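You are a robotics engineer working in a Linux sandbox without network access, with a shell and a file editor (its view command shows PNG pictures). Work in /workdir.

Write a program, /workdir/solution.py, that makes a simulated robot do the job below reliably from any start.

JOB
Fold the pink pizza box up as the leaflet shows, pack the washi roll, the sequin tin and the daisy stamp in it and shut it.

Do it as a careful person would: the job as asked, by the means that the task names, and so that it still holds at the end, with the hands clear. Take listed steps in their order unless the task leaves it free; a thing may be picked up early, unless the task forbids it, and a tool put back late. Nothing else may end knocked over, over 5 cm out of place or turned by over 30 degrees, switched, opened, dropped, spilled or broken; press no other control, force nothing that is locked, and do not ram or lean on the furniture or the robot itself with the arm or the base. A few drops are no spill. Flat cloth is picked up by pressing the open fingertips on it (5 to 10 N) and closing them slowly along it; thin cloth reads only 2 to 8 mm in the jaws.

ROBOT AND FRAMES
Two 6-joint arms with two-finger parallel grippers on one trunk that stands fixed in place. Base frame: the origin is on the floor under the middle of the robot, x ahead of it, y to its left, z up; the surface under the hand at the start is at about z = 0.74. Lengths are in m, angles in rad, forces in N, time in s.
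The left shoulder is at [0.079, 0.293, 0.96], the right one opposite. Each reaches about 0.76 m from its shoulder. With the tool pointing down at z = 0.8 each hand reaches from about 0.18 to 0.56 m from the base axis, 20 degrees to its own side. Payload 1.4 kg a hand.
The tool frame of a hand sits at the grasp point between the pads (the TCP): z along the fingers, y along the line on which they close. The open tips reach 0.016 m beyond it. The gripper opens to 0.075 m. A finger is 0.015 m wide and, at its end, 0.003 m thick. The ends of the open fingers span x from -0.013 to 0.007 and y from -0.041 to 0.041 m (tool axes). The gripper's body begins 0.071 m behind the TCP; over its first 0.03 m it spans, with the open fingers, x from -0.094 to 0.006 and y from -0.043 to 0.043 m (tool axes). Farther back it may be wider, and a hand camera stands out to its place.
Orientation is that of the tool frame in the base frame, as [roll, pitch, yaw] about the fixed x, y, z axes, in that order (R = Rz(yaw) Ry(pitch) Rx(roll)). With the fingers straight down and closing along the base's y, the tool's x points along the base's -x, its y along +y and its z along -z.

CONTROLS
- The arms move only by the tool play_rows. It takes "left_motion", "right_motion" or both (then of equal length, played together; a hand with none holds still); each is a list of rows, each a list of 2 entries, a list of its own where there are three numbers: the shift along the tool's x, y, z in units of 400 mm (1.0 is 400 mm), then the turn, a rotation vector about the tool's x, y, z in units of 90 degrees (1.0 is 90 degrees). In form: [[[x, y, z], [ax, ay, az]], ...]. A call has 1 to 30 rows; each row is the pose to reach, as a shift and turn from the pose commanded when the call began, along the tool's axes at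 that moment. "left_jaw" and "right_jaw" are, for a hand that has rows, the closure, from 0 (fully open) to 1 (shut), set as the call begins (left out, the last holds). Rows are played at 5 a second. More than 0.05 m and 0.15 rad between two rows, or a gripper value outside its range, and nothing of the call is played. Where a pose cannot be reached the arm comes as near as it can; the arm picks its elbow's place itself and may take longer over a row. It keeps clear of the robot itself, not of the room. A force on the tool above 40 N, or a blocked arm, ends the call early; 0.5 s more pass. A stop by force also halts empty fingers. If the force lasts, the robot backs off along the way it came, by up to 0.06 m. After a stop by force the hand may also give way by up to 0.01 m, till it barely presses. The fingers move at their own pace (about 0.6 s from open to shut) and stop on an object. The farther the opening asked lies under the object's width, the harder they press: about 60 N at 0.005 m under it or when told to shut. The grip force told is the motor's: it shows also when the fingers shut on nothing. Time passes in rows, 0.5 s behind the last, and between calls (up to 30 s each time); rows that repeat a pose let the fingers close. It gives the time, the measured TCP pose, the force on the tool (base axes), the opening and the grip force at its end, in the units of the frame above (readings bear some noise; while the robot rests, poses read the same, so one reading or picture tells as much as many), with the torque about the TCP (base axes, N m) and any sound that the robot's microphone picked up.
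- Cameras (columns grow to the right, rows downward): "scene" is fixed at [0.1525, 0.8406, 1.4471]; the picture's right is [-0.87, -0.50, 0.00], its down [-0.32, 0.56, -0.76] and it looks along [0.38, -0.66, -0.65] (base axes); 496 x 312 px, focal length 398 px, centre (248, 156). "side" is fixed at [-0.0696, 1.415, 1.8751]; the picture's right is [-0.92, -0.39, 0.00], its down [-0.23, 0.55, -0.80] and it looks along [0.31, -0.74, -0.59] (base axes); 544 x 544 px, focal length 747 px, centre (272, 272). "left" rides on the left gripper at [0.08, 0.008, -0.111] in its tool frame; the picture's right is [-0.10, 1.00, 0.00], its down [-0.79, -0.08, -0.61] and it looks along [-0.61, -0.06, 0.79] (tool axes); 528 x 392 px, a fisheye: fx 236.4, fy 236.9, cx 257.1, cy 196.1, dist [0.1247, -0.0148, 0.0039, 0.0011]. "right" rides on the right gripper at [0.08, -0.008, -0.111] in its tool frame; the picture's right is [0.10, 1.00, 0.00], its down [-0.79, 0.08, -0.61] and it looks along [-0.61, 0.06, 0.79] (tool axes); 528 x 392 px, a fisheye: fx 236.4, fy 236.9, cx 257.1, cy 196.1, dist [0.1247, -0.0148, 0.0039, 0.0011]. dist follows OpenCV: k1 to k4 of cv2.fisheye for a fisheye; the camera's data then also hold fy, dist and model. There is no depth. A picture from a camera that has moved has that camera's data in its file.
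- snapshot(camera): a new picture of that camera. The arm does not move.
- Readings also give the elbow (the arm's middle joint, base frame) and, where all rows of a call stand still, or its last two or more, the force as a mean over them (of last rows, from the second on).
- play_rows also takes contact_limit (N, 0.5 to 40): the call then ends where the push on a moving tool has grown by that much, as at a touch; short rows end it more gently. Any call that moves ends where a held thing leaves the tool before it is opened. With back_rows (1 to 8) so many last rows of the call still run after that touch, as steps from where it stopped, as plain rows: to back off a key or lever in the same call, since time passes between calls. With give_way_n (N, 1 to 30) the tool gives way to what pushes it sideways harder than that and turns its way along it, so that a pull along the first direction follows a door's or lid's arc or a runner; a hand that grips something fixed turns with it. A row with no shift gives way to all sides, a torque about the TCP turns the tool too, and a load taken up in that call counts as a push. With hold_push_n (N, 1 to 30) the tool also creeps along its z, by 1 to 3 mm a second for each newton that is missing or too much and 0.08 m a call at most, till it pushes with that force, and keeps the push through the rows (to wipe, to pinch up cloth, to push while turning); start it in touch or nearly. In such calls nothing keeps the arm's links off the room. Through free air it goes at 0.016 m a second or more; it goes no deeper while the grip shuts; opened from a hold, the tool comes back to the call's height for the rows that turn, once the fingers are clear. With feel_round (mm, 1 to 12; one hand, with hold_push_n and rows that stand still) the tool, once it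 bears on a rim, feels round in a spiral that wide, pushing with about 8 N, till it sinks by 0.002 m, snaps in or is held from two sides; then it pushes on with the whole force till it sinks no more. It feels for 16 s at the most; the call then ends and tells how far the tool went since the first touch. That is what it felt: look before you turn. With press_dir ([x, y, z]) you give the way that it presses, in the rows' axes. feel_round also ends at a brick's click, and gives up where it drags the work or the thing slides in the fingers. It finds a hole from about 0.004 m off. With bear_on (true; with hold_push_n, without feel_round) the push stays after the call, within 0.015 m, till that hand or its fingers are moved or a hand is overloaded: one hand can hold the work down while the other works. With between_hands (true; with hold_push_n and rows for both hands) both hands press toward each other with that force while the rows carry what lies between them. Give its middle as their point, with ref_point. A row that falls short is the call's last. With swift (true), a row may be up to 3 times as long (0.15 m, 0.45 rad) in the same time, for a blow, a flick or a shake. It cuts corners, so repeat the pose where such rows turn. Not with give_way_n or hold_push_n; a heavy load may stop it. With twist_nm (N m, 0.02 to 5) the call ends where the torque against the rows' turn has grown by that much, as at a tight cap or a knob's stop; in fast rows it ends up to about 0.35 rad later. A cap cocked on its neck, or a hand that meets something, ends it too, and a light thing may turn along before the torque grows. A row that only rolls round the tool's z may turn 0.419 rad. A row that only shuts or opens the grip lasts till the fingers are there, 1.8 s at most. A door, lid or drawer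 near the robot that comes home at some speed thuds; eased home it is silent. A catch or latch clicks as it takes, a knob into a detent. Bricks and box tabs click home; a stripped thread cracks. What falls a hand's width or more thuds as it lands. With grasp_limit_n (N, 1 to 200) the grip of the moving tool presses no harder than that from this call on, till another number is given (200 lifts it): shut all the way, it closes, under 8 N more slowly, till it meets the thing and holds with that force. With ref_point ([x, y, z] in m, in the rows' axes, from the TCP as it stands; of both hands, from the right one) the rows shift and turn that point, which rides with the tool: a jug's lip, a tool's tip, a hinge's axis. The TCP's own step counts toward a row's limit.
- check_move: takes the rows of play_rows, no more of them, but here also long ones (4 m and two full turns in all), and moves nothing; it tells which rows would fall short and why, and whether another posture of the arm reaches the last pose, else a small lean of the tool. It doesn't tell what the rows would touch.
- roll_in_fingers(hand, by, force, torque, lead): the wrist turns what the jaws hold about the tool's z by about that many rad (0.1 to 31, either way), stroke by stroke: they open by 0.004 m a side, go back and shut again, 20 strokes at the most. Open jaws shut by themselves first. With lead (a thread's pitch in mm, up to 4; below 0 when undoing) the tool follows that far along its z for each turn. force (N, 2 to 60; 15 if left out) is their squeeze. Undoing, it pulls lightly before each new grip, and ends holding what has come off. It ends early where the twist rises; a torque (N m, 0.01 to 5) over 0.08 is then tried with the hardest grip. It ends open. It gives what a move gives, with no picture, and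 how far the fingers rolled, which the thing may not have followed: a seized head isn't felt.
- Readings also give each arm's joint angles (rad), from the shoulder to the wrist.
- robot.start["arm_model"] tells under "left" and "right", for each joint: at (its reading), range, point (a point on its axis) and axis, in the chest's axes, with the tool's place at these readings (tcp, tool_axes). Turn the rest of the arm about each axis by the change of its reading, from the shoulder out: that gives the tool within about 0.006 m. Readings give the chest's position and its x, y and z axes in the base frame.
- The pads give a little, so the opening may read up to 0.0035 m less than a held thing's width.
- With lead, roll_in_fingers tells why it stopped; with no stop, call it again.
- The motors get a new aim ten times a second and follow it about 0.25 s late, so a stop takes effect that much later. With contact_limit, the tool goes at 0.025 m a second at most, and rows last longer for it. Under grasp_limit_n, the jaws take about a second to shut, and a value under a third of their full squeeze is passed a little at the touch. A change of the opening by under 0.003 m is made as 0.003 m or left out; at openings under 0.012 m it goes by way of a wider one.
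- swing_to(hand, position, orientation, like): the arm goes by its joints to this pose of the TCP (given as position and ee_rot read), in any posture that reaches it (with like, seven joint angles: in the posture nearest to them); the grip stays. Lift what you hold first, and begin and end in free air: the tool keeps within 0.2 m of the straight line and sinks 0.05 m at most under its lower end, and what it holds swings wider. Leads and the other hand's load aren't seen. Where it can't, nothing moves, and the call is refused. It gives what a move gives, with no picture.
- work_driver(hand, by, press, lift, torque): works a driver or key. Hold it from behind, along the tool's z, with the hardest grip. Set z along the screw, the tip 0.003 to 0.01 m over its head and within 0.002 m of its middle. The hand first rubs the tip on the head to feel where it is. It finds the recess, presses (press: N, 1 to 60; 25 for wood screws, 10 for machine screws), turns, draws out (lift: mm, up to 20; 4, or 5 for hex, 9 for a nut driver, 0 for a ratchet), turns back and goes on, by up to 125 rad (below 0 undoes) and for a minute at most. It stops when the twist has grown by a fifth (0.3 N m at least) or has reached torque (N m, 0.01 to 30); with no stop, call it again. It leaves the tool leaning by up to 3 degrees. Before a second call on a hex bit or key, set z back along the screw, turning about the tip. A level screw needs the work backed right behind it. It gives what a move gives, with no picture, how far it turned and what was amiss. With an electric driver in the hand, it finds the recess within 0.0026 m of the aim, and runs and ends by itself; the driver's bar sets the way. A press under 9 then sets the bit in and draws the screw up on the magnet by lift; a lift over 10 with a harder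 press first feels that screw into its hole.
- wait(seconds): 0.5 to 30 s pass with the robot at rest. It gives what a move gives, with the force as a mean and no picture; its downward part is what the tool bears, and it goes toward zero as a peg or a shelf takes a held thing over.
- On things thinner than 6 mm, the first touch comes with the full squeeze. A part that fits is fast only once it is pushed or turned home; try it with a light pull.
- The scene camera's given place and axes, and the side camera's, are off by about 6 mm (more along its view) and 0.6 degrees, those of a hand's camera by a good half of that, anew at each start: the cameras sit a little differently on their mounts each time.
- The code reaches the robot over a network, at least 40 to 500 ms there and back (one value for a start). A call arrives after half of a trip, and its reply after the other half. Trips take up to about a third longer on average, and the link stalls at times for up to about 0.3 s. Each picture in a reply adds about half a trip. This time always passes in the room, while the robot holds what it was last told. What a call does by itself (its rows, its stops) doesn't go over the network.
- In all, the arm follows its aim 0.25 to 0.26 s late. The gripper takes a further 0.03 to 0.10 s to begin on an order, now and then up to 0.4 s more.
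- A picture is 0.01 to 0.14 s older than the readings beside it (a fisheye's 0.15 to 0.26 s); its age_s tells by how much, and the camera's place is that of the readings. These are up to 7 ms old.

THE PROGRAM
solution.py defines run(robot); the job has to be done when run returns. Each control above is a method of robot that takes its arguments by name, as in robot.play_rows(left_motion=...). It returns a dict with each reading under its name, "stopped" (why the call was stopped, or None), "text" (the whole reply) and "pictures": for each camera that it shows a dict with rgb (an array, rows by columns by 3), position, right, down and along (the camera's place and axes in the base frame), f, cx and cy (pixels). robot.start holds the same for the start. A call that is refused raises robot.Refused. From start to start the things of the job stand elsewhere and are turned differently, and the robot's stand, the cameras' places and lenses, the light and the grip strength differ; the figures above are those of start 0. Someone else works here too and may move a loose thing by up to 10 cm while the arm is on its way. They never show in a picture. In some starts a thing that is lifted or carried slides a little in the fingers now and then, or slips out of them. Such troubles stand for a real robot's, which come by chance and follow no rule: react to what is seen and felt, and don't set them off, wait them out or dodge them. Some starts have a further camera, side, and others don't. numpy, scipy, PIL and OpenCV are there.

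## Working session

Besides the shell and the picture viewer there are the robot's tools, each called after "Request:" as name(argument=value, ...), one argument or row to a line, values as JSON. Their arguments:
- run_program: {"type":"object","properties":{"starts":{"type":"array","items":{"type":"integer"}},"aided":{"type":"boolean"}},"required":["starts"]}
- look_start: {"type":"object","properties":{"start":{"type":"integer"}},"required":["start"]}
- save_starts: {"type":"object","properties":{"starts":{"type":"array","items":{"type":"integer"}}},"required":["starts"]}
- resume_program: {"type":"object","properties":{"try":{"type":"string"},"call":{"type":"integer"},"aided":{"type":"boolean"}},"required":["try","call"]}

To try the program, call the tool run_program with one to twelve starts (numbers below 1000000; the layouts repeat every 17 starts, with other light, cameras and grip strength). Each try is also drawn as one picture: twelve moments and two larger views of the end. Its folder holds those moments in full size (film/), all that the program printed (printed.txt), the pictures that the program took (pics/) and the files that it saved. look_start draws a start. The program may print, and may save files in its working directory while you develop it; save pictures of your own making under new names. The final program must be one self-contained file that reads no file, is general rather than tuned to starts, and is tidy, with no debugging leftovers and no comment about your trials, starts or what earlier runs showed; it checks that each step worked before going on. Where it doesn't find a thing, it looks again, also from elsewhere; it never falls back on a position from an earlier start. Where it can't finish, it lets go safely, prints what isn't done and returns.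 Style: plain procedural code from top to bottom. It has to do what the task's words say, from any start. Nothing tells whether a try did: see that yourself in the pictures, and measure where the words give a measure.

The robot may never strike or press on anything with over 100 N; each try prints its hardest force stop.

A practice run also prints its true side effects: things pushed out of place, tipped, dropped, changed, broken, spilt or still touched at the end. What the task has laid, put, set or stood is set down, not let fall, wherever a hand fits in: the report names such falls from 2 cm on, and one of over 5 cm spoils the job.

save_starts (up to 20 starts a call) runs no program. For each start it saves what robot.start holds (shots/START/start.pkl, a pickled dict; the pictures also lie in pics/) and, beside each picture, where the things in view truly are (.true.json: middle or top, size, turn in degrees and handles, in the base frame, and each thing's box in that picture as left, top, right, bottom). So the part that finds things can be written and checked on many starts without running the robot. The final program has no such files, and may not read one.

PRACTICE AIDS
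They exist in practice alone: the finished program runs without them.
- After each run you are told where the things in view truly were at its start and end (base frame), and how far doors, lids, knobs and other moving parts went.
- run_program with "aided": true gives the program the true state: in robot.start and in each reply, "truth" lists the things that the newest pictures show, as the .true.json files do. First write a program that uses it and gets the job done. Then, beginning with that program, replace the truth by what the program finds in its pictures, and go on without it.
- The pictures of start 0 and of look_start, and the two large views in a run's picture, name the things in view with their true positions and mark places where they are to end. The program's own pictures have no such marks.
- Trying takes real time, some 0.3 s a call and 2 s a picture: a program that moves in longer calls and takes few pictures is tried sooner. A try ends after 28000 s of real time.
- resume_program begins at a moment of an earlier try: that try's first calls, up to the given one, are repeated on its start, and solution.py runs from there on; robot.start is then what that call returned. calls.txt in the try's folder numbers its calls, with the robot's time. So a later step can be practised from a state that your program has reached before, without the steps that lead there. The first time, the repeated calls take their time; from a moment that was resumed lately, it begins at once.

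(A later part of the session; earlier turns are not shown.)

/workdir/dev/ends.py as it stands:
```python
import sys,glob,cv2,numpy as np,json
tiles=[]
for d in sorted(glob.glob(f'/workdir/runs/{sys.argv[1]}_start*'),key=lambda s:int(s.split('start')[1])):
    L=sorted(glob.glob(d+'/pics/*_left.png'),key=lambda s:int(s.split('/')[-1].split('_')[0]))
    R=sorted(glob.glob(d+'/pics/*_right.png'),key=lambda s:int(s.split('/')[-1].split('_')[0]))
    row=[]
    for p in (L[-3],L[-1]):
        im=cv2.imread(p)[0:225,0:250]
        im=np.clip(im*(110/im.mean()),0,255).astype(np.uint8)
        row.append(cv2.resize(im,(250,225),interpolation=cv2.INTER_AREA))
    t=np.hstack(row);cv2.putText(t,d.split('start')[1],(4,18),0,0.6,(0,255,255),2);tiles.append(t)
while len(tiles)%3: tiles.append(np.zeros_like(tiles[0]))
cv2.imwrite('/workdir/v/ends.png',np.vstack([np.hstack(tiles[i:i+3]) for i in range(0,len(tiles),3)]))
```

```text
truly, at the end (base frame, m): pink pizza box middle [0.417, 0.169, 0.741], turned 8.0 degrees; washi roll middle [0.408, 0.204, 0.751], turned 148.0 degrees; pink pizza box inside top [0.417, 0.171, 0.743], turned 8.0 degrees; sequin tin middle [0.394, 0.153, 0.751], turned 170.0 degrees; daisy stamp middle [0.447, 0.16, 0.752], turned -8.0 degrees; pink pizza box left back ear middle [0.359, 0.228, 0.766], turned to 89.6 degrees (shut 90.0, open 0.0); pink pizza box left front ear middle [0.379, 0.097, 0.766], turned to 89.6 degrees (shut 90.0, open 0.0); pink pizza box back wall middle [0.408, 0.238, 0.766], turned to 89.9 degrees (shut 90.0, open 0.0); pink pizza box wall top middle [0.426, 0.104, 0.79], turned to 86.7 degrees (shut 90.0, open 0.0); pink pizza box front wall middle [0.427, 0.101, 0.766], turned to 89.4 degrees (shut 90.0, open 0.0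); pink pizza box inner wall middle [0.426, 0.108, 0.766], turned to 92.5 degrees (shut 90.0, open 0.0); pink pizza box lid flap middle [0.425, 0.111, 0.768], turned to 89.1 degrees (shut 90.0, open 0.0); pink pizza box right back ear middle [0.457, 0.241, 0.766], turned to 89.6 degrees (shut 90.0, open 0.0); goods tray middle [0.499, -0.033, 0.746], turned 75.0 degrees; pink pizza box left side middle [0.341, 0.159, 0.766], turned to 89.2 degrees (shut 90.0, open 0.0); pink pizza box left lid wing middle [0.345, 0.162, 0.77], turned to 88.9 degrees (shut 90.0, open 0.0)
truly, parts that move: pink pizza box left side turns from 90 (shut) to 0 (open) degrees: -0 at the start, -0 to 142 on the way, 89.2 at the end; pink pizza box left front ear turns from 90 (shut) to 0 (open) degrees: -0 at the start, -11.9 to 148.4 on the way, 89.6 at the end; pink pizza box left back ear turns from 90 (shut) to 0 (open) degrees: 0 at the start, -12.1 to 148.3 on the way, 89.6 at the end; pink pizza box front wall turns from 90 (shut) to 0 (open) degrees: -0 at the start, -1.8 to 91.2 on the way, 89.4 at the end; pink pizza box back wall turns from 90 (shut) to 0 (open) degrees: -0 at the start, -0.8 to 90.5 on the way, 89.9 at the end; pink pizza box wall top turns from 90 (shut) to 0 (open) degrees: -0 at the start, -0.3 to 97.6 on the way, 86.7 at the end; pink pizza box left lid wing turns from 90 (shut) to 0 (open) degrees: 0 at the start, -0.9 to 151 on the way, 88.9 at the end; pink pizza box inner wall turns from 90 (shut) to 0 (open) degrees: 0 at the start, 0 to 110.2 on the way, 92.5 at the end
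Tried to fold the left side up, but a move ended early (left hand out of reach, approached as far as the arm can: row 7 (row 7: the arm would meet the other arm; short by 0.028 m and 0.035 rad)).

start 81: the program ran to its end; ended at 1212 s after 449 calls; force stops 0; side effects: none; picture: runs/104_start81/film.png
truly, at the start (base frame, m): pink pizza box middle [0.365, 0.073, 0.741], turned -83.0 degrees; washi roll middle [0.55, -0.173, 0.752], turned 131.0 degrees; pink pizza box inside top [0.366, 0.073, 0.743], turned -83.0 degrees; sequin tin middle [0.48, -0.202, 0.752], turned 143.0 degrees; daisy stamp middle [0.439, -0.264, 0.753], turned 123.0 degrees; pink pizza box front wall middle [0.272, 0.061, 0.741], turned to -0.0 degrees (shut 90.0, open 0.0); pink pizza box wall top middle [0.245, 0.058, 0.741], turned to -0.0 degrees (shut 90.0, open 0.0); pink pizza box inner wall middle [0.218, 0.055, 0.741], turned to 0.0 degrees (shut 90.0, open 0.0); pink pizza box right front ear middle [0.283, -0.039, 0.741], turned to -0.0 degrees (shut 90.0, open 0.0); pink pizza box left front ear middle [0.258, 0.161, 0.741], turned to -0.0 degrees (shut 90.0, open 0.0); pink pizza box right side middle [0.377, -0.027, 0.741], turned to -0.0 degrees (shut 90.0, open 0.0); pink pizza box left side middle [0.352, 0.173, 0.741], turned to -0.0 degrees (shut 90.0, open 0.0); pink pizza box back wall middle [0.457, 0.085, 0.741], turned to -0.0 degrees (shut 90.0, open 0.0); pink pizza box right back ear middle [0.469, -0.015, 0.741], turned to 0.0 degrees (shut 90.0, open 0.0); pink pizza box left back ear middle [0.444, 0.185, 0.741], turned to 0.0 degrees (shut 90.0, open 0.0); goods tray middle [0.488, -0.211, 0.746], turned 131.0 degrees
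truly, at the end (base frame, m): pink pizza box middle [0.424, 0.176, 0.741], turned 9.0 degrees; daisy stamp middle [0.455, 0.17, 0.752], turned 174.0 degrees; pink pizza box left back ear middle [0.364, 0.233, 0.766], turned to 89.6 degrees (shut 90.0, open 0.0); pink pizza box left front ear middle [0.387, 0.103, 0.766], turned to 89.6 degrees (shut 90.0, open 0.0); pink pizza box back wall middle [0.413, 0.244, 0.766], turned to 89.9 degrees (shut 90.0, open 0.0); pink pizza box wall top middle [0.434, 0.111, 0.79], turned to 87.8 degrees (shut 90.0, open 0.0); pink pizza box front wall middle [0.435, 0.107, 0.766], turned to 89.4 degrees (shut 90.0, open 0.0); pink pizza box inner wall middle [0.433, 0.114, 0.766], turned to 91.3 degrees (shut 90.0, open 0.0); pink pizza box lid flap middle [0.433, 0.118, 0.768], turned to 89.0 degrees (shut 90.0, open 0.0); pink pizza box right back ear middle [0.463, 0.249, 0.766], turned to 89.6 degrees (shut 90.0, open 0.0); pink pizza box left side middle [0.348, 0.164, 0.766], turned to 89.3 degrees (shut 90.0, open 0.0); pink pizza box left lid wing middle [0.352, 0.167, 0.77], turned to 88.6 degrees (shut 90.0, open 0.0); pink pizza box lid middle [0.423, 0.181, 0.788], turned to 91.1 degrees (shut 90.0, open 0.0); pink pizza box right front ear middle [0.481, 0.118, 0.766], turned to 89.6 degrees (shut 90.0, open 0.0); pink pizza box right lid wing middle [0.494, 0.19, 0.77], turned to 90.0 degrees (shut 90.0, open 0.0); pink pizza box right side middle [0.5, 0.188, 0.766], turned to 89.3 degrees (shut 90.0, open 0.0)
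truly, parts that move: pink pizza box front wall turns from 90 (shut) to 0 (open) degrees: -0 at the start, -0.3 to 91 on the way, 89.4 at the end; pink pizza box wall top turns from 90 (shut) to 0 (open) degrees: -0 at the start, -0.3 to 97.5 on the way, 87.8 at the end; pink pizza box inner wall turns from 90 (shut) to 0 (open) degrees: 0 at the start, 0 to 105.8 on the way, 91.3 at the end; pink pizza box right front ear turns from 90 (shut) to 0 (open) degrees: -0 at the start, -12.7 to 147.7 on the way, 89.6 at the end; pink pizza box left front ear turns from 90 (shut) to 0 (open) degrees: -0 at the start, -12 to 148.6 on the way, 89.6 at the end; pink pizza box right side turns from 90 (shut) to 0 (open) degrees: -0 at the start, -0 to 142.4 on the way, 89.3 at the end; pink pizza box left side turns from 90 (shut) to 0 (open) degrees: -0 at the start, -0.1 to 142 on the way, 89.3 at the end; pink pizza box back wall turns from 90 (shut) to 0 (open) degrees: -0 at the start, -0.9 to 90.5 on the way, 89.9 at the end

start 82: the program ran to its end; ended at 1346 s after 493 calls; force stops 0; side effects: none; picture: runs/104_start82/film.png
truly, at the start (base frame, m): pink pizza box middle [0.46, 0.279, 0.741], turned -160.0 degrees; washi roll middle [0.593, -0.082, 0.752], turned 99.0 degrees; pink pizza box inside top [0.461, 0.277, 0.743], turned -160.0 degrees; sequin tin middle [0.518, -0.07, 0.752], turned 111.0 degrees; daisy stamp middle [0.45, -0.101, 0.753], turned 91.0 degrees; pink pizza box right back ear middle [0.398, 0.157, 0.741], turned to 0.0 degrees (shut 90.0, open 0.0); pink pizza box right side middle [0.366, 0.244, 0.741], turned to -0.0 degrees (shut 90.0, open 0.0); pink pizza box right lid wing middle [0.439, 0.075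, 0.741], turned to 0.0 degrees (shut 90.0, open 0.0); pink pizza box back wall middle [0.492, 0.191, 0.741], turned to -0.0 degrees (shut 90.0, open 0.0); pink pizza box lid middle [0.522, 0.108, 0.741], turned to 0.0 degrees (shut 90.0, open 0.0); pink pizza box right front ear middle [0.333, 0.333, 0.741], turned to -0.0 degrees (shut 90.0, open 0.0); pink pizza box front wall middle [0.428, 0.366, 0.741], turned to -0.0 degrees (shut 90.0, open 0.0); pink pizza box lid flap middle [0.551, 0.03, 0.741], turned to 0.0 degrees (shut 90.0, open 0.0); pink pizza box left back ear middle [0.586, 0.226, 0.741], turned to 0.0 degrees (shut 90.0, open 0.0); pink pizza box wall top middle [0.419, 0.392, 0.741], turned to -0.0 degrees (shut 90.0, open 0.0); pink pizza box left side middle [0.555, 0.313, 0.741], turned to -0.0 degrees (shut 90.0, open 0.0)
truly, at the end (base frame, m): pink pizza box middle [0.417, 0.169, 0.741], turned 8.0 degrees; washi roll middle [0.407, 0.205, 0.751], turned 173.0 degrees; pink pizza box inside top [0.417, 0.17, 0.743], turned 8.0 degrees; sequin tin middle [0.39, 0.156, 0.751], turned -154.0 degrees; pink pizza box left back ear middle [0.358, 0.227, 0.766], turned to 89.4 degrees (shut 90.0, open 0.0); pink pizza box left front ear middle [0.379, 0.096, 0.766], turned to 89.6 degrees (shut 90.0, open 0.0); pink pizza box back wall middle [0.407, 0.238, 0.766], turned to 87.5 degrees (shut 90.0, open 0.0); pink pizza box wall top middle [0.426, 0.103, 0.79], turned to 87.7 degrees (shut 90.0, open 0.0); pink pizza box front wall middle [0.427, 0.1, 0.766], turned to 89.4 degrees (shut 90.0, open 0.0); pink pizza box inner wall middle [0.426, 0.107, 0.766], turned to 91.4 degrees (shut 90.0, open 0.0); pink pizza box right back ear middle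 [0.456, 0.241, 0.766], turned to 89.4 degrees (shut 90.0, open 0.0); pink pizza box lid flap middle [0.425, 0.111, 0.763], turned to 84.2 degrees (shut 90.0, open 0.0); pink pizza box left side middle [0.341, 0.158, 0.766], turned to 89.8 degrees (shut 90.0, open 0.0); pink pizza box lid middle [0.416, 0.176, 0.786], turned to 95.4 degrees (shut 90.0, open 0.0); pink pizza box left lid wing middle [0.344, 0.163, 0.768], turned to 88.3 degrees (shut 90.0, open 0.0); pink pizza box right front ear middle [0.473, 0.11, 0.766], turned to 89.6 degrees (shut 90.0, open 0.0)
truly, parts that move: pink pizza box right back ear turns from 90 (shut) to 0 (open) degrees: 0 at the start, -13.2 to 148.2 on the way, 89.4 at the end; pink pizza box right side turns from 90 (shut) to 0 (open) degrees: -0 at the start, -0 to 142.5 on the way, 89.8 at the end; pink pizza box right lid wing turns from 90 (shut) to 0 (open) degrees: 0 at the start, -0.2 to 152.9 on the way, 89.8 at the end; pink pizza box back wall turns from 90 (shut) to 0 (open) degrees: -0 at the start, -1.1 to 90.6 on the way, 87.5 at the end; pink pizza box lid turns from 90 (shut) to 0 (open) degrees: 0 at the start, -0.8 to 95.4 on the way, 95.4 at the end; pink pizza box right front ear turns from 90 (shut) to 0 (open) degrees: -0 at the start, -12.9 to 147.6 on the way, 89.6 at the end; pink pizza box front wall turns from 90 (shut) to 0 (open) degrees: -0 at the start, -0.7 to 91.1 on the way, 89.4 at the end; pink pizza box lid flap turns from 90 (shut) to 0 (open) degrees: 0 at the start, -2.3 to 110.9 on the way, 84.2 at the end
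Tried to shut the lid, but it didn't hold.

start 83: the program ran to its end; ended at 1262 s after 454 calls; force stops 2, the hardest at 40 N; side effects: none; picture: runs/104_start83/film.png
truly, at the start (base frame, m): pink pizza box middle [0.452, 0.18, 0.741], turned -19.0 degrees; washi roll middle [0.454, -0.085, 0.752], turned -117.0 degrees; pink pizza box inside top [0.453, 0.181, 0.743], turned -19.0 degrees; sequin tin middle [0.507, -0.139, 0.752], turned -105.0 degrees; daisy stamp middle [0.58, -0.155, 0.753], turned -125.0 degrees; pink pizza box left front ear middle [0.326, 0.123, 0.741], turned to -0.0 degrees (shut 90.0, open 0.0); pink pizza box inner wall middle [0.404, 0.04, 0.741], turned to 0.0 degrees (shut 90.0, open 0.0); pink pizza box left side middle [0.357, 0.213, 0.741], turned to -0.0 degrees (shut 90.0, open 0.0); pink pizza box wall top middle [0.413, 0.066, 0.741], turned to -0.0 degrees (shut 90.0, open 0.0); goods tray middle [0.512, -0.129, 0.746], turned -117.0 degrees; pink pizza box front wall middle [0.422, 0.092, 0.741], turned to -0.0 degrees (shut 90.0, open 0.0); pink pizza box left back ear middle [0.388, 0.3, 0.741], turned to 0.0 degrees (shut 90.0, open 0.0); pink pizza box right front ear middle [0.516, 0.057, 0.741], turned to -0.0 degrees (shut 90.0, open 0.0); pink pizza box back wall middle [0.483, 0.268, 0.741], turned to -0.0 degrees (shut 90.0, open 0.0); pink pizza box right side middle [0.547, 0.146, 0.741], turned to -0.0 degrees (shut 90.0, open 0.0); pink pizza box left lid wing middle [0.428, 0.383, 0.741], turned to 0.0 degrees (shut 90.0, open 0.0)
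truly, at the end (base frame, m): pink pizza box middle [0.337, 0.132, 0.742], turned 3.0 degrees; washi roll middle [0.454, -0.085, 0.752], turned -117.0 degrees; pink pizza box inside top [0.337, 0.134, 0.743], turned 3.0 degrees; sequin tin middle [0.507, -0.139, 0.752], turned -105.0 degrees; daisy stamp middle [0.58, -0.155, 0.753], turned -125.0 degrees; pink pizza box lid flap middle [0.323, 0.397, 0.742], turned to 0.1 degrees (shut 90.0, open 0.0); pink pizza box lid middle [0.327, 0.313, 0.742], turned to -0.0 degrees (shut 90.0, open 0.0); pink pizza box left lid wing middle [0.237, 0.311, 0.742], turned to 0.5 degrees (shut 90.0, open 0.0); pink pizza box right lid wing middle [0.417, 0.321, 0.742], turned to 0.3 degrees (shut 90.0, open 0.0); pink pizza box back wall middle [0.332, 0.225, 0.742], turned to 0.0 degrees (shut 90.0, open 0.0); pink pizza box left back ear middle [0.282, 0.197, 0.768], turned to 86.5 degrees (shut 90.0, open 0.0); pink pizza box right back ear middle [0.385, 0.203, 0.768], turned to 86.0 degrees (shut 90.0, open 0.0); goods tray middle [0.512, -0.129, 0.746], turned -117.0 degrees; pink pizza box wall top middle [0.342, 0.033, 0.782], turned to 55.7 degrees (shut 90.0, open 0.0); pink pizza box inner wall middle [0.342, 0.048, 0.804], turned to 19.6 degrees (shut 90.0, open 0.0); pink pizza box left side middle [0.259, 0.128, 0.766], turned to 85.2 degrees (shut 90.0, open 0.0)
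truly, parts that move: pink pizza box left front ear turns from 90 (shut) to 0 (open) degrees: -0 at the start, -12.7 to 148.5 on the way, 88.2 at the end; pink pizza box inner wall turns from 90 (shut) to 0 (open) degrees: 0 at the start, 0 to 38.8 on the way, 19.6 at the end; pink pizza box left side turns from 90 (shut) to 0 (open) degrees: -0 at the start, -0 to 142.4 on the way, 85.2 at the end; pink pizza box wall top turns from 90 (shut) to 0 (open) degrees: -0 at the start, -0.3 to 99.9 on the way, 55.7 at the end; pink pizza box front wall turns from 90 (shut) to 0 (open) degrees: -0 at the start, -1.6 to 92.8 on the way, 50.1 at the end; pink pizza box left back ear turns from 90 (shut) to 0 (open) degrees: 0 at the start, -13 to 148 on the way, 86.5 at the end; pink pizza box right front ear turns from 90 (shut) to 0 (open) degrees: -0 at the start, -11.6 to 147.7 on the way, 87.8 at the end; pink pizza box back wall turns from 90 (shut) to 0 (open) degrees: -0 at the start, -1.6 to 2 on the way, 0 at the end
Tried to fold the front wall up, but a move ended early (stopped in row 4 (right hand): the force on the tool passed its limit at 40 N (the readings are from after the stop); the commanded pose is now the measured one).
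Tried to roll the inner wall over, but a move ended early (stopped in row 2 (right hand): the arm was blocked (hand on something outside); the commanded pose is now the measured one).
Tried to roll the inner wall over, but it didn't hold.
Tried to roll the inner wall over, but a move ended early (stopped in row 5 (right hand): the force on the tool passed its limit at 40 N (the readings are from after the stop); the commanded pose is now the measured one).
Tried to roll the inner wall over, but it didn't hold.
Not done: roll the inner wall over; fold the back wall up; fold the left wing in; fold the right wing in; fold the flap in; pack the washi roll; pack the sequin tin; pack the daisy stamp; shut the lid.

start 84: the program ran to its end; ended at 1161 s after 439 calls; force stops 0; side effects: none; picture: runs/104_start84/film.png
truly, at the start (base frame, m): pink pizza box middle [0.401, 0.193, 0.741], turned -96.0 degrees; washi roll middle [0.477, -0.075, 0.752], turned -171.0 degrees; pink pizza box inside top [0.403, 0.193, 0.743], turned -96.0 degrees; sequin tin middle [0.465, -0.15, 0.752], turned -159.0 degrees; daisy stamp middle [0.497, -0.217, 0.753], turned -179.0 degrees; pink pizza box front wall middle [0.308, 0.203, 0.741], turned to -0.0 degrees (shut 90.0, open 0.0); pink pizza box wall top middle [0.281, 0.205, 0.741], turned to -0.0 degrees (shut 90.0, open 0.0); pink pizza box inner wall middle [0.254, 0.208, 0.741], turned to 0.0 degrees (shut 90.0, open 0.0); pink pizza box right front ear middle [0.296, 0.103, 0.741], turned to -0.0 degrees (shut 90.0, open 0.0); pink pizza box right side middle [0.391, 0.093, 0.741], turned to -0.0 degrees (shut 90.0, open 0.0); pink pizza box left front ear middle [0.317, 0.303, 0.741],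 turned to -0.0 degrees (shut 90.0, open 0.0); pink pizza box left side middle [0.411, 0.293, 0.741], turned to -0.0 degrees (shut 90.0, open 0.0); pink pizza box back wall middle [0.494, 0.184, 0.741], turned to -0.0 degrees (shut 90.0, open 0.0); goods tray middle [0.477, -0.148, 0.746], turned -171.0 degrees; pink pizza box right back ear middle [0.483, 0.084, 0.741], turned to 0.0 degrees (shut 90.0, open 0.0); pink pizza box left back ear middle [0.504, 0.284, 0.741], turned to 0.0 degrees (shut 90.0, open 0.0)
truly, at the end (base frame, m): pink pizza box middle [0.417, 0.171, 0.741], turned 8.0 degrees; washi roll middle [0.406, 0.21, 0.751], turned -103.0 degrees; sequin tin middle [0.392, 0.158, 0.751], turned -64.0 degrees; daisy stamp middle [0.447, 0.164, 0.752], turned 174.0 degrees; pink pizza box left back ear middle [0.358, 0.229, 0.766], turned to 89.4 degrees (shut 90.0, open 0.0); pink pizza box left front ear middle [0.379, 0.099, 0.766], turned to 89.6 degrees (shut 90.0, open 0.0); pink pizza box back wall middle [0.407, 0.241, 0.766], turned to 87.3 degrees (shut 90.0, open 0.0); pink pizza box wall top middle [0.426, 0.106, 0.79], turned to 88.5 degrees (shut 90.0, open 0.0); pink pizza box front wall middle [0.426, 0.102, 0.766], turned to 89.4 degrees (shut 90.0, open 0.0); pink pizza box lid flap middle [0.425, 0.114, 0.771], turned to 87.4 degrees (shut 90.0, open 0.0); pink pizza box inner wall middle [0.425, 0.11, 0.766], turned to 90.7 degrees (shut 90.0, open 0.0); pink pizza box left side middle [0.341, 0.16, 0.766], turned to 89.2 degrees (shut 90.0, open 0.0); pink pizza box lid middle [0.416, 0.178, 0.79], turned to 92.1 degrees (shut 90.0, open 0.0); pink pizza box left lid wing middle [0.344, 0.165, 0.772], turned to 88.0 degrees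 (shut 90.0, open 0.0); pink pizza box right front ear middle [0.473, 0.113, 0.766], turned to 89.6 degrees (shut 90.0, open 0.0); goods tray middle [0.478, -0.149, 0.746], turned -171.0 degrees
truly, parts that move: pink pizza box front wall turns from 90 (shut) to 0 (open) degrees: -0 at the start, -0.1 to 91 on the way, 89.4 at the end; pink pizza box wall top turns from 90 (shut) to 0 (open) degrees: -0 at the start, -0.3 to 98.3 on the way, 88.5 at the end; pink pizza box inner wall turns from 90 (shut) to 0 (open) degrees: 0 at the start, 0 to 106.8 on the way, 90.7 at the end; pink pizza box right front ear turns from 90 (shut) to 0 (open) degrees: -0 at the start, -13.5 to 148 on the way, 89.6 at the end; pink pizza box right side turns from 90 (shut) to 0 (open) degrees: -0 at the start, -0 to 142.8 on the way, 89.2 at the end; pink pizza box left front ear turns from 90 (shut) to 0 (open) degrees: -0 at the start, -12.3 to 148.5 on the way, 89.6 at the end; pink pizza box left side turns from 90 (shut) to 0 (open) degrees: -0 at the start, -0 to 142.2 on the way, 89.2 at the end; pink pizza box back wall turns from 90 (shut) to 0 (open) degrees: -0 at the start, -0.9 to 90.6 on the way, 87.3 at the end

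start 85: the program ran to its end; ended at 1335 s after 462 calls; force stops 0; side effects: none; picture: runs/104_start85/film.png
truly, at the start (base frame, m): pink pizza box middle [0.422, 0.224, 0.741], turned -38.0 degrees; washi roll middle [0.449, -0.203, 0.752], turned 47.0 degrees; pink pizza box inside top [0.423, 0.226, 0.743], turned -38.0 degrees; sequin tin middle [0.412, -0.137, 0.752], turned 59.0 degrees; daisy stamp middle [0.346, -0.102, 0.753], turned 39.0 degrees; pink pizza box inner wall middle [0.331, 0.108, 0.741], turned to 0.0 degrees (shut 90.0, open 0.0); pink pizza box wall top middle [0.347, 0.129, 0.741], turned to -0.0 degrees (shut 90.0, open 0.0); pink pizza box front wall middle [0.364, 0.151, 0.741], turned to -0.0 degrees (shut 90.0, open 0.0); pink pizza box left front ear middle [0.284, 0.212, 0.741], turned to -0.0 degrees (shut 90.0, open 0.0); pink pizza box right front ear middle [0.442, 0.088, 0.741], turned to -0.0 degrees (shut 90.0, open 0.0); pink pizza box left side middle [0.343, 0.286, 0.741], turned to -0.0 degrees (shut 90.0, open 0.0); goods tray middle [0.404, -0.145, 0.746], turned 47.0 degrees; pink pizza box right side middle [0.501, 0.162, 0.741], turned to -0.0 degrees (shut 90.0, open 0.0); pink pizza box back wall middle [0.479, 0.298, 0.741], turned to -0.0 degrees (shut 90.0, open 0.0); pink pizza box left back ear middle [0.4, 0.359, 0.741], turned to 0.0 degrees (shut 90.0, open 0.0); pink pizza box right back ear middle [0.558, 0.235, 0.741], turned to 0.0 degrees (shut 90.0, open 0.0)
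truly, at the end (base frame, m): pink pizza box middle [0.419, 0.172, 0.741], turned 9.0 degrees; pink pizza box inside top [0.419, 0.173, 0.743], turned 9.0 degrees; sequin tin middle [0.397, 0.156, 0.751], turned 134.0 degrees; pink pizza box left back ear middle [0.36, 0.229, 0.766], turned to 89.4 degrees (shut 90.0, open 0.0); pink pizza box left front ear middle [0.382, 0.099, 0.766], turned to 89.6 degrees (shut 90.0, open 0.0); pink pizza box back wall middle [0.409, 0.241, 0.766], turned to 87.3 degrees (shut 90.0, open 0.0); pink pizza box wall top middle [0.429, 0.106, 0.79], turned to 87.2 degrees (shut 90.0, open 0.0); goods tray middle [0.406, -0.143, 0.746], turned 48.0 degrees; pink pizza box front wall middle [0.43, 0.103, 0.766], turned to 89.4 degrees (shut 90.0, open 0.0); pink pizza box inner wall middle [0.429, 0.11, 0.766], turned to 91.9 degrees (shut 90.0, open 0.0); pink pizza box lid flap middle [0.428, 0.115, 0.77], turned to 86.9 degrees (shut 90.0, open 0.0); pink pizza box right back ear middle [0.459, 0.244, 0.766], turned to 89.4 degrees (shut 90.0, open 0.0); pink pizza box left side middle [0.344, 0.16, 0.766], turned to 89.3 degrees (shut 90.0, open 0.0); pink pizza box left lid wing middle [0.347, 0.165, 0.771], turned to 88.1 degrees (shut 90.0, open 0.0); pink pizza box lid middle [0.418, 0.179, 0.789], turned to 92.6 degrees (shut 90.0, open 0.0); pink pizza box right front ear middle [0.476, 0.114, 0.766], turned to 89.6 degrees (shut 90.0, open 0.0)
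truly, parts that move: pink pizza box inner wall turns from 90 (shut) to 0 (open) degrees: 0 at the start, 0 to 107.7 on the way, 91.9 at the end; pink pizza box wall top turns from 90 (shut) to 0 (open) degrees: -0 at the start, -0.3 to 97.5 on the way, 87.2 at the end; pink pizza box front wall turns from 90 (shut) to 0 (open) degrees: -0 at the start, -0.1 to 91.2 on the way, 89.4 at the end; pink pizza box left front ear turns from 90 (shut) to 0 (open) degrees: -0 at the start, -11.7 to 148.5 on the way, 89.6 at the end; pink pizza box right front ear turns from 90 (shut) to 0 (open) degrees: -0 at the start, -12.4 to 148 on the way, 89.6 at the end; pink pizza box left side turns from 90 (shut) to 0 (open) degrees: -0 at the start, -0.1 to 141.9 on the way, 89.3 at the end; pink pizza box right side turns from 90 (shut) to 0 (open) degrees: -0 at the start, -0 to 142.3 on the way, 89.3 at the end; pink pizza box back wall turns from 90 (shut) to 0 (open) degrees: -0 at the start, -0.8 to 90.6 on the way, 87.3 at the end

start 86: the program ran to its end; ended at 1250 s after 485 calls; force stops 0; side effects: none; picture: runs/104_start86/film.png
truly, at the start (base frame, m): pink pizza box middle [0.448, 0.274, 0.741], turned -7.0 degrees; washi roll middle [0.357, -0.138, 0.752], turned -96.0 degrees; pink pizza box inside top [0.449, 0.276, 0.743], turned -7.0 degrees; sequin tin middle [0.427, -0.169, 0.752], turned -84.0 degrees; daisy stamp middle [0.5, -0.157, 0.753], turned -104.0 degrees; pink pizza box left front ear middle [0.337, 0.192, 0.741], turned to -0.0 degrees (shut 90.0, open 0.0); pink pizza box front wall middle [0.437, 0.182, 0.741], turned to -0.0 degrees (shut 90.0, open 0.0); pink pizza box wall top middle [0.434, 0.154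, 0.741], turned to -0.0 degrees (shut 90.0, open 0.0); pink pizza box left side middle [0.348, 0.286, 0.741], turned to -0.0 degrees (shut 90.0, open 0.0); pink pizza box inner wall middle [0.431, 0.128, 0.741], turned to 0.0 degrees (shut 90.0, open 0.0); goods tray middle [0.428, -0.157, 0.746], turned -96.0 degrees; pink pizza box left back ear middle [0.36, 0.378, 0.741], turned to 0.0 degrees (shut 90.0, open 0.0); pink pizza box right front ear middle [0.537, 0.168, 0.741], turned to -0.0 degrees (shut 90.0, open 0.0); pink pizza box back wall middle [0.46, 0.367, 0.741], turned to -0.0 degrees (shut 90.0, open 0.0); pink pizza box right side middle [0.548, 0.262, 0.741], turned to -0.0 degrees (shut 90.0, open 0.0); pink pizza box right back ear middle [0.559, 0.354, 0.741], turned to 0.0 degrees (shut 90.0, open 0.0)
truly, at the end (base frame, m): pink pizza box middle [0.414, 0.176, 0.741], turned 9.0 degrees; washi roll middle [0.408, 0.21, 0.751], turned -26.0 degrees; pink pizza box left back ear middle [0.354, 0.233, 0.766], turned to 89.4 degrees (shut 90.0, open 0.0); pink pizza box left front ear middle [0.378, 0.103, 0.766], turned to 89.6 degrees (shut 90.0, open 0.0); pink pizza box back wall middle [0.402, 0.245, 0.766], turned to 87.3 degrees (shut 90.0, open 0.0); pink pizza box wall top middle [0.425, 0.111, 0.79], turned to 87.7 degrees (shut 90.0, open 0.0); pink pizza box front wall middle [0.425, 0.107, 0.766], turned to 89.4 degrees (shut 90.0, open 0.0); pink pizza box inner wall middle [0.424, 0.114, 0.766], turned to 91.4 degrees (shut 90.0, open 0.0); pink pizza box lid flap middle [0.423, 0.119, 0.77], turned to 87.1 degrees (shut 90.0, open 0.0); goods tray middle [0.431, -0.152, 0.746], turned -97.0 degrees; pink pizza box lid middle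 [0.413, 0.183, 0.79], turned to 92.5 degrees (shut 90.0, open 0.0); pink pizza box left side middle [0.338, 0.163, 0.766], turned to 89.3 degrees (shut 90.0, open 0.0); pink pizza box left lid wing middle [0.342, 0.168, 0.772], turned to 88.9 degrees (shut 90.0, open 0.0); pink pizza box right front ear middle [0.472, 0.119, 0.766], turned to 89.6 degrees (shut 90.0, open 0.0); pink pizza box right lid wing middle [0.484, 0.192, 0.772], turned to 89.3 degrees (shut 90.0, open 0.0); pink pizza box right side middle [0.49, 0.188, 0.766], turned to 89.3 degrees (shut 90.0, open 0.0)
truly, parts that move: pink pizza box left front ear turns from 90 (shut) to 0 (open) degrees: -0 at the start, -11 to 147.6 on the way, 89.6 at the end; pink pizza box front wall turns from 90 (shut) to 0 (open) degrees: -0 at the start, -1.4 to 91.4 on the way, 89.4 at the end; pink pizza box wall top turns from 90 (shut) to 0 (open) degrees: -0 at the start, -0.2 to 97.6 on the way, 87.7 at the end; pink pizza box left side turns from 90 (shut) to 0 (open) degrees: -0 at the start, -0 to 141.6 on the way, 89.3 at the end; pink pizza box inner wall turns from 90 (shut) to 0 (open) degrees: 0 at the start, 0 to 107.4 on the way, 91.4 at the end; pink pizza box left back ear turns from 90 (shut) to 0 (open) degrees: 0 at the start, -11.3 to 147.9 on the way, 89.4 at the end; pink pizza box right front ear turns from 90 (shut) to 0 (open) degrees: -0 at the start, -11.1 to 148 on the way, 89.6 at the end; pink pizza box back wall turns from 90 (shut) to 0 (open) degrees: -0 at the start, -1.9 to 90.6 on the way, 87.3 at the end
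```

```bash
cd /workdir && python3 dev/ends.py 104; cat runs/104_start83/printed.txt; ls runs/104_start83 | head -30; ls runs/104_start83/pics | wc -l; cat src/80_steps.py
```

```text
Tried to fold the front wall up, but a move ended early (stopped in row 4 (right hand): the force on the tool passed its limit at 40 N (the readings are from after the stop); the commanded pose is now the measured one).
Tried to roll the inner wall over, but a move ended early (stopped in row 2 (right hand): the arm was blocked (hand on something outside); the commanded pose is now the measured one).
Tried to roll the inner wall over, but it didn't hold.
Tried to roll the inner wall over, but a move ended early (stopped in row 5 (right hand): the force on the tool passed its limit at 40 N (the readings are from after the stop); the commanded pose is now the measured one).
Tried to roll the inner wall over, but it didn't hold.
Not done: roll the inner wall over; fold the back wall up; fold the left wing in; fold the right wing in; fold the flap in; pack the washi roll; pack the sequin tin; pack the daisy stamp; shut the lid.
calls.txt
film
film.png
pics
printed.txt
solution.py
158
# ---------------------------------------------------------------- the leaflet's steps
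# Each step is one attempt, and tells whether it worked. Folded card springs back, so each crease
# is bent past its place and held there. The places (x, y, yaw) are where the hands can do a step.

SIDES_PLACE = (0.35, 0.21, -90)
FRONT_EARS_WAY = [(0.35, 0.3, -100), (0.41, 0.375, -154)]
BACK_EARS_WAY = [(0.35, 0.34, -120), (0.35, 0.33, -60), (0.37, 0.33, -10)]
ROLL_PLACE = (0.354, 0.164, 3)
BACK_WALL_PLACE = (0.465, 0.172, 31)
PACK_PLACE = (0.345, 0.15, 12)
LID_PLACE = (0.42, 0.17, 8)
PALM_GAP = 0.064
FRONT_CORNER = ["front wall", "wall top", "inner wall", "left side", "right side", "left front ear", "right front ear"]
FRONT_GRIP = grip_on("front wall", (10, -97), (np.sin(35 * DEG), np.cos(35 * DEG)), 1, 3.3)


def look_down(rig, *creases, moved=0.004):
    look_from(rig, 0.1, creases, moved, left=(0.33, 0.36, 0.87), right=(0.33, 0.03, 0.87))


def lies_at(rig, place, within=0.012):
    return np.linalg.norm(way_to(rig, place) * (1, 1, 0.15)) < within


def carry(rig, way):
    """Slide the box by its left side along a way of places, unless it already lies at the last."""
    if not lies_at(rig, way[-1]):
        nearest = np.argmin([abs(way_to(rig, place)[2]) for place in way])
        take_by_side(rig, *way[nearest:])
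        let_go(rig, "left")
        look_down(rig, moved=0.005)


def raise_side(rig, side, angle, slant=0):
    """With the same side's hand, get under a flat side, pinch it and take it to an angle."""
    hand, sign = side.split()[0], (-1 if "left" in side else 1)
    grip = side_grip(hand, side, [bent(rig, {side: 35}), bent(rig, {side: angle})], slant)
    get_under(rig, hand, on_box(rig, sign * 124.8, 0, 0), -sign * box_pose(rig.x)[:3, 0])
    rig.x = bent(rig, {side: 35})
    go(rig, hand, gripping(rig.x, grip), swing=0.05, step=0.004, push=NO_PUSH)
    return grip


def set_side(rig, side, grip):
    """With the left hand pinching a side, bend it far in, let it come back upright and see that it stays."""
    bend(rig, {"left": grip}, {side: 143}, push=-3 * Z)
    pause(rig, 10)
    bend(rig, {"left": grip}, {side: 84})
    let_go(rig, "left")
    look_down(rig, side, moved=0.01)
    return crease(rig, side) > 74


def fold_left_side(rig):
    slide_to(rig, SIDES_PLACE)
    if crease(rig, "left side") < 30:
        hold_down(rig, "right", (95, 0), 22)
        grip = raise_side(rig, "left side", 143)
        lift_off(rig, "right")
        travel(rig, right=parked("right"))
        shut_on_card(rig, "left")
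    else:
        grip = side_grip("left", "left side", [rig.x, bent(rig, {"left side": 143})])
        pinch(rig, "left", grip)
    return set_side(rig, "left side", grip)


def fold_right_side(rig):
    if crease(rig, "right side") < 35:
        take_by_side(rig, SIDES_PLACE)
        travel(rig, jaws={"right": 0}, right=easy_pose("right", on_box(rig, 130, 0, 90), 30))
        bear(rig, left=-22 * Z)
        look(rig, "right", moved=0.005)
        grip = raise_side(rig, "right side", 85, 12)
        let_go(rig, "left")
        travel(rig, left=parked("left"))
        shut_on_card(rig, "right")
        bend(rig, {"right": grip}, {"right side": reach_of(rig, "right", grip, "right side", 100)}, push=-3 * Z)
        pause(rig, 6)
        bend(rig, {"right": grip}, {"right side": crease(rig, "right side") * SET_SHARE})
        let_go(rig, "right")
        look_down(rig, "right side", moved=0.01)
    travel(rig, right=parked("right"))
    grip = side_grip("left", "right side", [rig.x, bent(rig, {"right side": 143})], 22)
    pinch(rig, "left", grip)
    return set_side(rig, "right side", grip)


def fold_ear(rig, ear, way, held):
    """The left hand leans away from the ear's crease, so that the side wall doesn't stop its finger."""
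    carry(rig, way)
    across, along = (-1 if "left" in ear else 1), (-1 if "front" in ear else 1)
    grip = grip_on(ear, (across * 110, along * 107), (-across, -along * np.tan(12 * DEG)), -1)
    hold_down(rig, "right", held, 4, -along * 12)
    rig.x = bent(rig, {ear: max(crease(rig, ear), 10)})
    angle = reach_of(rig, "left", grip, ear, 148)
    pinch(rig, "left", grip)
    bend(rig, {"left": grip}, {ear: angle})
    pause(rig, 8)
    lag = np.linalg.norm(tip_pose(rig, "left")[:3, 3] - rig.aim["left"][:3, 3])
    bend(rig, {"left": grip}, {ear: angle * SET_SHARE})
    let_go(rig, "left")
    lift_off(rig, "right")
    look_down(rig, ear)
    if crease(rig, ear) < 55:
        return False
    forget(rig, ear, DEG, angle * SET_SHARE * DEG)
    return angle > 142 and lag < 0.012


def raise_front_wall(rig):
    carry(rig, BACK_EARS_WAY)
    inward = box_pose(rig.x)[:3, 1]
    hold_down(rig, "left", (0, 20), 20, 10)
    if crease(rig, "front wall") < 12:
        get_under(rig, "right", on_box(rig, 0, -169.3, 0), inward)
        rig.x = bent(rig, {"front wall": 8})
    else:
        travel(rig, jaws={"right": jaw_for(0.03)}, right=shovel("right", on_box(rig, 0, -185, 12), inward, 50, 0.03))
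    go(rig, "right", shovel("right", on_box(rig, 0, -155, 12), inward, 50, 0.03), step=0.004, swing=0.06, push=NO_PUSH)
    for angle, leans, force in ((40, (50, 50), 2.2), (70, (50, 45), 2.2), (92, (45, 45), 3)):
        sweep(rig, "right", "inner wall", [(0, -152)], {"front wall": angle}, inward, leans, force)
    pause(rig, 8)
    sweep(rig, "right", "inner wall", [(0, -152)], {"front wall": 48}, inward, (45, 50), 0)
    go(rig, "right", shifted(rig.aim["right"], -0.04 * inward))
    lift_off(rig, "left", 0.12)
    rig.x = bent(rig, {"front wall": 52})
    look_from(rig, creases=["front wall"], left=(0.33, 0.42, 0.89), right=(0.33, 0.0, 0.89))
    return crease(rig, "front wall") > 35


def eased(hand, tip):
    """The pose tipped about the line of the jaws, to the side that spares the joints."""
    return max([tip @ pose(rot=turn(Y, side * 20 * DEG)) for side in (1, -1)], key=lambda m: joint_room(hand, m))


def roll_over(rig):
    """With the right hand, push the inner wall over into the box."""
    inward, gap = box_pose(rig.x)[:3, 1], 0.046
    hold_down(rig, "left", (0, 105), 15, 10)

    def rolling(wall, rolled, lean):
        top = min(0.65 * rolled, 95)
        x = bent(rig, {"front wall": wall, "wall top": top, "inner wall": rolled - top})
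        return eased("right", shovel("right", outer_face(x, "inner wall", (0, -160))[0], inward, lean, -gap - 0.002))

    # The front wall's angle, how far the inner wall is rolled, the hand's lean, its push inward and down.
    marks = [(50, 0, 35, 0, 0), (90, 0, 30, 0.5, 0), (90, 30, 25, 3.2, 2.8), (90, 60, 20, 2, 5),
             (90, 80, 12, -1.5, 6), (90, 100, 6, -3.5, 5.5), (90, 135, 0, -4, 4)]
    rolled = crease(rig, "wall top") + crease(rig, "inner wall")
    if rolled > 70:
        marks = [(crease(rig, "front wall"), rolled, 35, 0, 0), (90, rolled, 8, 3.5, 2), (90, rolled + 8, 4, 1, 6), (90, 135, 0, -3, 5)]
    travel(rig, 0.1, jaws={"right": jaw_for(gap)}, right=shifted(rolling(*marks[0][:3]), -0.03 * inward))
    go(rig, "right", rolling(*marks[0][:3]), step=0.008)
    for a, b in zip(marks, marks[1:]):
        rows = np.linspace(a, b, 9)[1:]
        follow(rig, {"right": [rolling(*row[:3]) for row in rows]}, {"right": rows[:, 3:] @ [inward, -Z]})


def seat_tabs(rig, astride):
    """Squeeze the inner wall to the front wall and, with a light grip, press it down till its tabs click."""
    clicks = rig.clicks
    for _ in range(4):
        set_jaw(rig, "right", 0, 15)
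        set_jaw(rig, "right", 0, 3, 12)
        set_jaw(rig, "right", 0, 3, 12 * 15 / np.clip(rig.reply["right_gripper_force"], 9, 15))
        gap = rig.reply["right_finger_gap"]
        for push in (14, 17, 20) if 0.005 < gap < 0.012 else ():
            if rig.clicks == clicks and tip_pose(rig, "right")[2, 3] > TABLE + 0.013:
                bear(rig, right=-push * Z)
        bear(rig, right=NO_PUSH)
        if rig.clicks > clicks:
            break
        go(rig, "right", shifted(astride, 0.008 * Z), astride, jaw=jaw_for(gap + 0.004), step=0.004)
    set_jaw(rig, "right", 0.04)
    lift_off(rig, "right", 0.1)


def press_home(rig):
    """With both open fingertips of the left hand, press on the wall's top till the tabs are home."""
    on_top = hand_pose("left", on_box(rig, 0, -64.5, 51), -Z, box_pose(rig.x)[:3, 0])
    travel(rig, right=parked("right"))
    travel(rig, 0.1, {"left": 0}, left=shifted(on_top, 0.012 * Z))
    go(rig, "left", on_top, step=0.003)
    bear(rig, left=-8 * Z)
    bear(rig, left=-16 * Z)
    pause(rig, 5)
    lift_off(rig, "left", 0.1)


def roll_inner_wall(rig):
    cameras = {"left": (0.36, 0.34, 0.89), "right": (0.39, -0.02, 0.89)}
    if not lies_at(rig, ROLL_PLACE, 0.025):
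        travel(rig, 0.14, right=parked("right"))
        take_by_side(rig, ROLL_PLACE)
        let_go(rig, "left")
        look_from(rig, moved=0.005, **cameras)
    if crease(rig, "front wall") < 80 or not rig.clicks:
        inward = box_pose(rig.x)[:3, 1]
        astride = eased("right", hand_pose("right", on_box(rig, 0, -55.6, 21), -Z, inward))
        rig.shapes = [dict.fromkeys(FRONT_CORNER, 90), {"front wall": 52, "wall top": 56, "inner wall": 50},
                      {"front wall": 50, "wall top": 0, "inner wall": 0}]
        if crease(rig, "front wall") < 80:
            roll_over(rig)
            go(rig, "right", astride, jaw=jaw_for(0.032), step=0.004, push=NO_PUSH, rest=2)
            lift_off(rig, "left")
            travel(rig, left=easy_pose("left", cameras["left"]))
        else:
            travel(rig, jaws={"right": jaw_for(0.04)}, right=astride)
        seat_tabs(rig, astride)
        rig.x[SLOT["box"][:2]] += 0.008 * inward[:2]
        look_from(rig, creases=["front wall"], moved=0.012, **cameras)
    if crease(rig, "front wall") > 80:
        press_home(rig)
        look_from(rig, creases=["front wall"], **cameras)
    if crease(rig, "front wall") < 80 or not rig.clicks:
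        return False
    for hinge in FRONT_CORNER:
        forget(rig, hinge, 0.5 * DEG, 90 * DEG)
    return True


def hold_front(rig):
    if not holds_front(rig):
        pinch(rig, "right", FRONT_GRIP, 0.14, from_above=True)


def raise_back_wall(rig):
    front = {"right": FRONT_GRIP}
    hold_front(rig)
    bend(rig, front, {}, BACK_WALL_PLACE)
    look_from(rig, 0.1, left=(0.33, 0.4, 0.9))
    inward = -box_pose(rig.x)[:3, 1]
    bend(rig, front, {"floor": 6})
    travel(rig, 0.1, jaws={"left": jaw_for(0.05)}, left=shovel("left", on_box(rig, 0, 300, 9), inward, 50, 0.05))
    go(rig, "left", shovel("left", on_box(rig, 0, 268, 9), inward, 50, 0.05), step=0.006)
    bend(rig, front, {"floor": 0})
    rig.x = bent(rig, {"back wall": 3})
    sweep(rig, "left", "flap", [(0, 270)], {"back wall": 45}, inward, (50, 45), 1, 0.05)
    sweep(rig, "left", "flap", [(0, 270)], {"back wall": 92}, inward, (45, 45), 1, 0.025)
    pause(rig, 6)
    sweep(rig, "left", "flap", [(0, 270)], {"back wall": 45}, inward, (45, 35), 0, 0.025)
    go(rig, "left", backed(rig.aim["left"], 0.03), step=0.01)
    loosen(rig, "lid", 3 * DEG)
    look_from(rig, 0.2, ["back wall"], left=(0.3, 0.36, 0.96))
    return crease(rig, "back wall") > 25


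def look_at_lid(rig, *creases):
    travel(rig, 0.25, {"left": 0}, left=easy_pose("left", (0.36, 0.38, 1.0)))
    loosen(rig, "floor", 0.01)
    loosen(rig, "lid", 2 * DEG)
    look(rig, "left", "right", creases=["back wall", *creases])


def fold_on_lid(rig, grip, first, last, angle, least):
    """Fold a wing or the flap in. The right hand sets the box's place and pitch so that the left can follow."""
    grips = {"left": grip, "right": FRONT_GRIP}
    travel(rig, 0.25, {"left": 0}, left=easy_pose("left", (0.36, 0.38, 1.0)))
    hold_front(rig)
    bend(rig, {"right": FRONT_GRIP}, {"floor": first["floor"]}, first["place"])
    look_at_lid(rig)
    pinch(rig, "left", grip, 0.2)
    bend(rig, grips, {"floor": last["floor"], "back wall": last["back wall"], grip.panel: angle}, last["place"])
    pause(rig, 7)
    if grip.panel == "flap":
        bend(rig, grips, {"back wall": 42, "floor": 0, "flap": angle * SET_SHARE}, (0.43, 0.18, 8))
    else:
        bend(rig, grips, {"back wall": 42, grip.panel: angle * SET_SHARE})
    let_go(rig, "left")
    look_at_lid(rig, grip.panel)
    return crease(rig, grip.panel) > least


def fold_left_wing(rig):
    grip = grip_on("left wing", (-102, 212), (np.sin(33 * DEG), -np.cos(33 * DEG)), 1)
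    return fold_on_lid(rig, grip, {"place": (0.479, 0.19, 32), "floor": 35},
                       {"place": (0.459, 0.19, 32), "floor": 9, "back wall": 34}, 152, 78)


def fold_right_wing(rig):
    grip = grip_on("right wing", (102, 212), (-np.sin(35 * DEG), -np.cos(35 * DEG)), -1)
    return fold_on_lid(rig, grip, {"place": (0.402, 0.178, 61), "floor": 0},
                       {"place": (0.402, 0.178, 61), "floor": 0, "back wall": 54}, 152, 78)


def fold_flap(rig):
    grip = grip_on("flap", (0, 270), (np.sin(37 * DEG), -np.cos(37 * DEG)), -1)
    return fold_on_lid(rig, grip, {"place": (0.45, 0.21, 10), "floor": 10},
                       {"place": (0.45, 0.21, 10), "floor": 15, "back wall": 15}, 112, 45)


def set_box_down(rig, place):
    """Slide the box to a place by its front wall and let go of it."""
    hold_front(rig)
    bend(rig, {"right": FRONT_GRIP}, {"floor": 0}, place)
    let_go(rig, "right", 0)
    forget(rig, "floor", 0.1 * DEG, 0)
    travel(rig, 0.14, {"right": 0}, right=easy_pose("right", (0.36, 0.0, 0.9)))
    look(rig, "left", "right", creases=["back wall"])


def pack(rig, name):
    if not lies_at(rig, PACK_PLACE, 0.025):
        set_box_down(rig, PACK_PLACE)
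    look_for(rig, name)
    if room_in_box(rig, name, rig.things[name]) < -0.003:
        grasp = pick_up(rig, name)
        try:
            travel(rig, right=shifted(choose_slot(rig, name, grasp), 0.083 * Z))
            look(rig, "left", "right", moved=0.002)
            set_down(rig, name, grasp, choose_slot(rig, name, grasp))
        except Trouble as trouble:
            if rig.jaw["right"] == 1 and not isinstance(trouble, Slip):
                set_down(rig, name, grasp, grasp.tip)
            raise
        look_for(rig, name)
    return room_in_box(rig, name, rig.things[name]) > -0.003


def palm(x):
    """The left hand, open, with its far fingertip on the lid and, once the lid is flat enough, its near one by the hinge."""
    at, normal = outer_face(x, "lid", (0, 190))
    lean = np.arctan2(-normal @ box_pose(x)[:3, 1], -normal[2]) / DEG
    return shovel("left", at, -box_pose(x)[:3, 1], min(lean, 50), -PALM_GAP)


def swing_lid_over(rig):
    """The right hand holds the front wall down while the left brings the lid over the box."""
    backward = box_pose(rig.x)[:3, 1]
    wall_top = shovel("right", on_box(rig, 0, -62, 51), backward, 48)
    travel(rig, jaws={"right": 1}, right=shifted(wall_top, 0.011 * Z))
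    go(rig, "right", wall_top, step=0.003)
    bear(rig, right=-6 * Z)
    bear(rig, right=3 * backward - 12 * Z)
    rig.x = bent(rig, {"back wall": crease(rig, "back wall") - 8})
    behind = shovel("left", outer_face(rig.x, "lid", (0, 226))[0], -backward, 53)
    travel(rig, 0.2, {"left": 1}, left=shifted(behind, 0.05 * backward))
    go(rig, "left", behind, step=0.008)
    sweep(rig, "left", "lid", [(0, 226), (0, 190)], {"back wall": 90}, -backward, (53, 50), 0.8, 0)
    go(rig, "left", palm(rig.x), jaw=jaw_for(PALM_GAP), rest=2)
    way = states(rig.x, bent(rig, {"lid": 60}))
    pushes = [force * outer_face(x, "lid", (0, 190))[1] for x, force in zip(way, np.linspace(1, 3, len(way)))]
    follow(rig, {"left": [palm(x) for x in way]}, {"left": pushes})
    rig.x = way[-1]
    bear(rig, left=-backward - 3.5 * Z)
    bear(rig, right=-5 * Z)
    bear(rig, right=NO_PUSH)
    go(rig, "right", *(shovel("right", on_box(rig, 0, y, z), backward, 48) for y, z in ((-75, 58), (-115, 80))), step=0.012)


def tuck_flap(rig):
    """The right fingertip folds the flap under and leads it past the front wall while the left hand lowers the lid."""
    backward, rest = box_pose(rig.x)[:3, 1], crease(rig, "flap")

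    def touching(x, along):
        at, normal = outer_face(x, "flap", (0, 245.8 + along))
        return shovel("right", at, backward, 42), normal

    first = touching(rig.x, 26)[0]
    go(rig, "right", shifted(first, 0.025 * Z - 0.035 * backward), shifted(first, 0.018 * Z), step=0.012)
    go(rig, "right", first, step=0.004)
    # The lid's and the flap's angle, the fingertip's distance from the flap's crease, its push and the left's push down.
    marks = np.array([(60, rest, 26, 0.5, 3.5), (60, 88, 26, 2.1, 4.5), (60, 104, 28, 2.8, 6), (72, 106, 32, 2.6, 7), (80, 100, 17, 2.6, 7)])
    rows = np.vstack([np.linspace(a, b, 7)[1:] for a, b in zip(marks, marks[1:])])
    paths, pushes = {"left": [], "right": []}, {"left": [], "right": []}
    for lid, flap, along, force, down in rows:
        x = bent(rig, {"lid": lid, "flap": flap})
        tip, normal = touching(x, along)
        paths["left"].append(palm(x))
        paths["right"].append(tip)
        pushes["right"].append(force * normal)
        pushes["left"].append(-backward * max(force * normal @ backward, 1) - down * Z)
    follow(rig, paths, pushes, rest=0)
    rig.x = bent(rig, {"lid": 80, "flap": 95})
    away = shovel("right", on_box(rig, 0, -100, 75), backward, 42)
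    follow(rig, {"right": between(rig.aim["right"], away, 0.008), "left": [rig.aim["left"]]}, {"right": NO_PUSH, "left": -2 * backward - 7 * Z})


def shut_lid(rig):
    if crease(rig, "lid") < 30:
        set_box_down(rig, LID_PLACE)
    if crease(rig, "lid") < 84:
        rig.shapes = [dict.fromkeys(["back wall", "lid", "flap", "left wing", "right wing"], 90)]
        rig.shapes += [{"back wall": wall, "lid": lid, "flap": 60} for wall in (35, 50, 65, 80) for lid in (0, 35, 53, 70)]
        swing_lid_over(rig)
        tuck_flap(rig)
        way = states(rig.x, bent(rig, {"lid": 89.5, "flap": 90}), 2 * DEG)
        follow(rig, {"left": [palm(x) for x in way]})
        pause(rig, 10)
        travel(rig, jaws={"right": 0}, right=easy_pose("right", (0.33, -0.03, 0.87)))
        lift_off(rig, "left", 0.2)
        pause(rig, 5)
        look_from(rig, 0.2, ["lid"], left=(0.33, 0.36, 0.87), right=(0.33, -0.03, 0.87))
    return crease(rig, "lid") > 84
```

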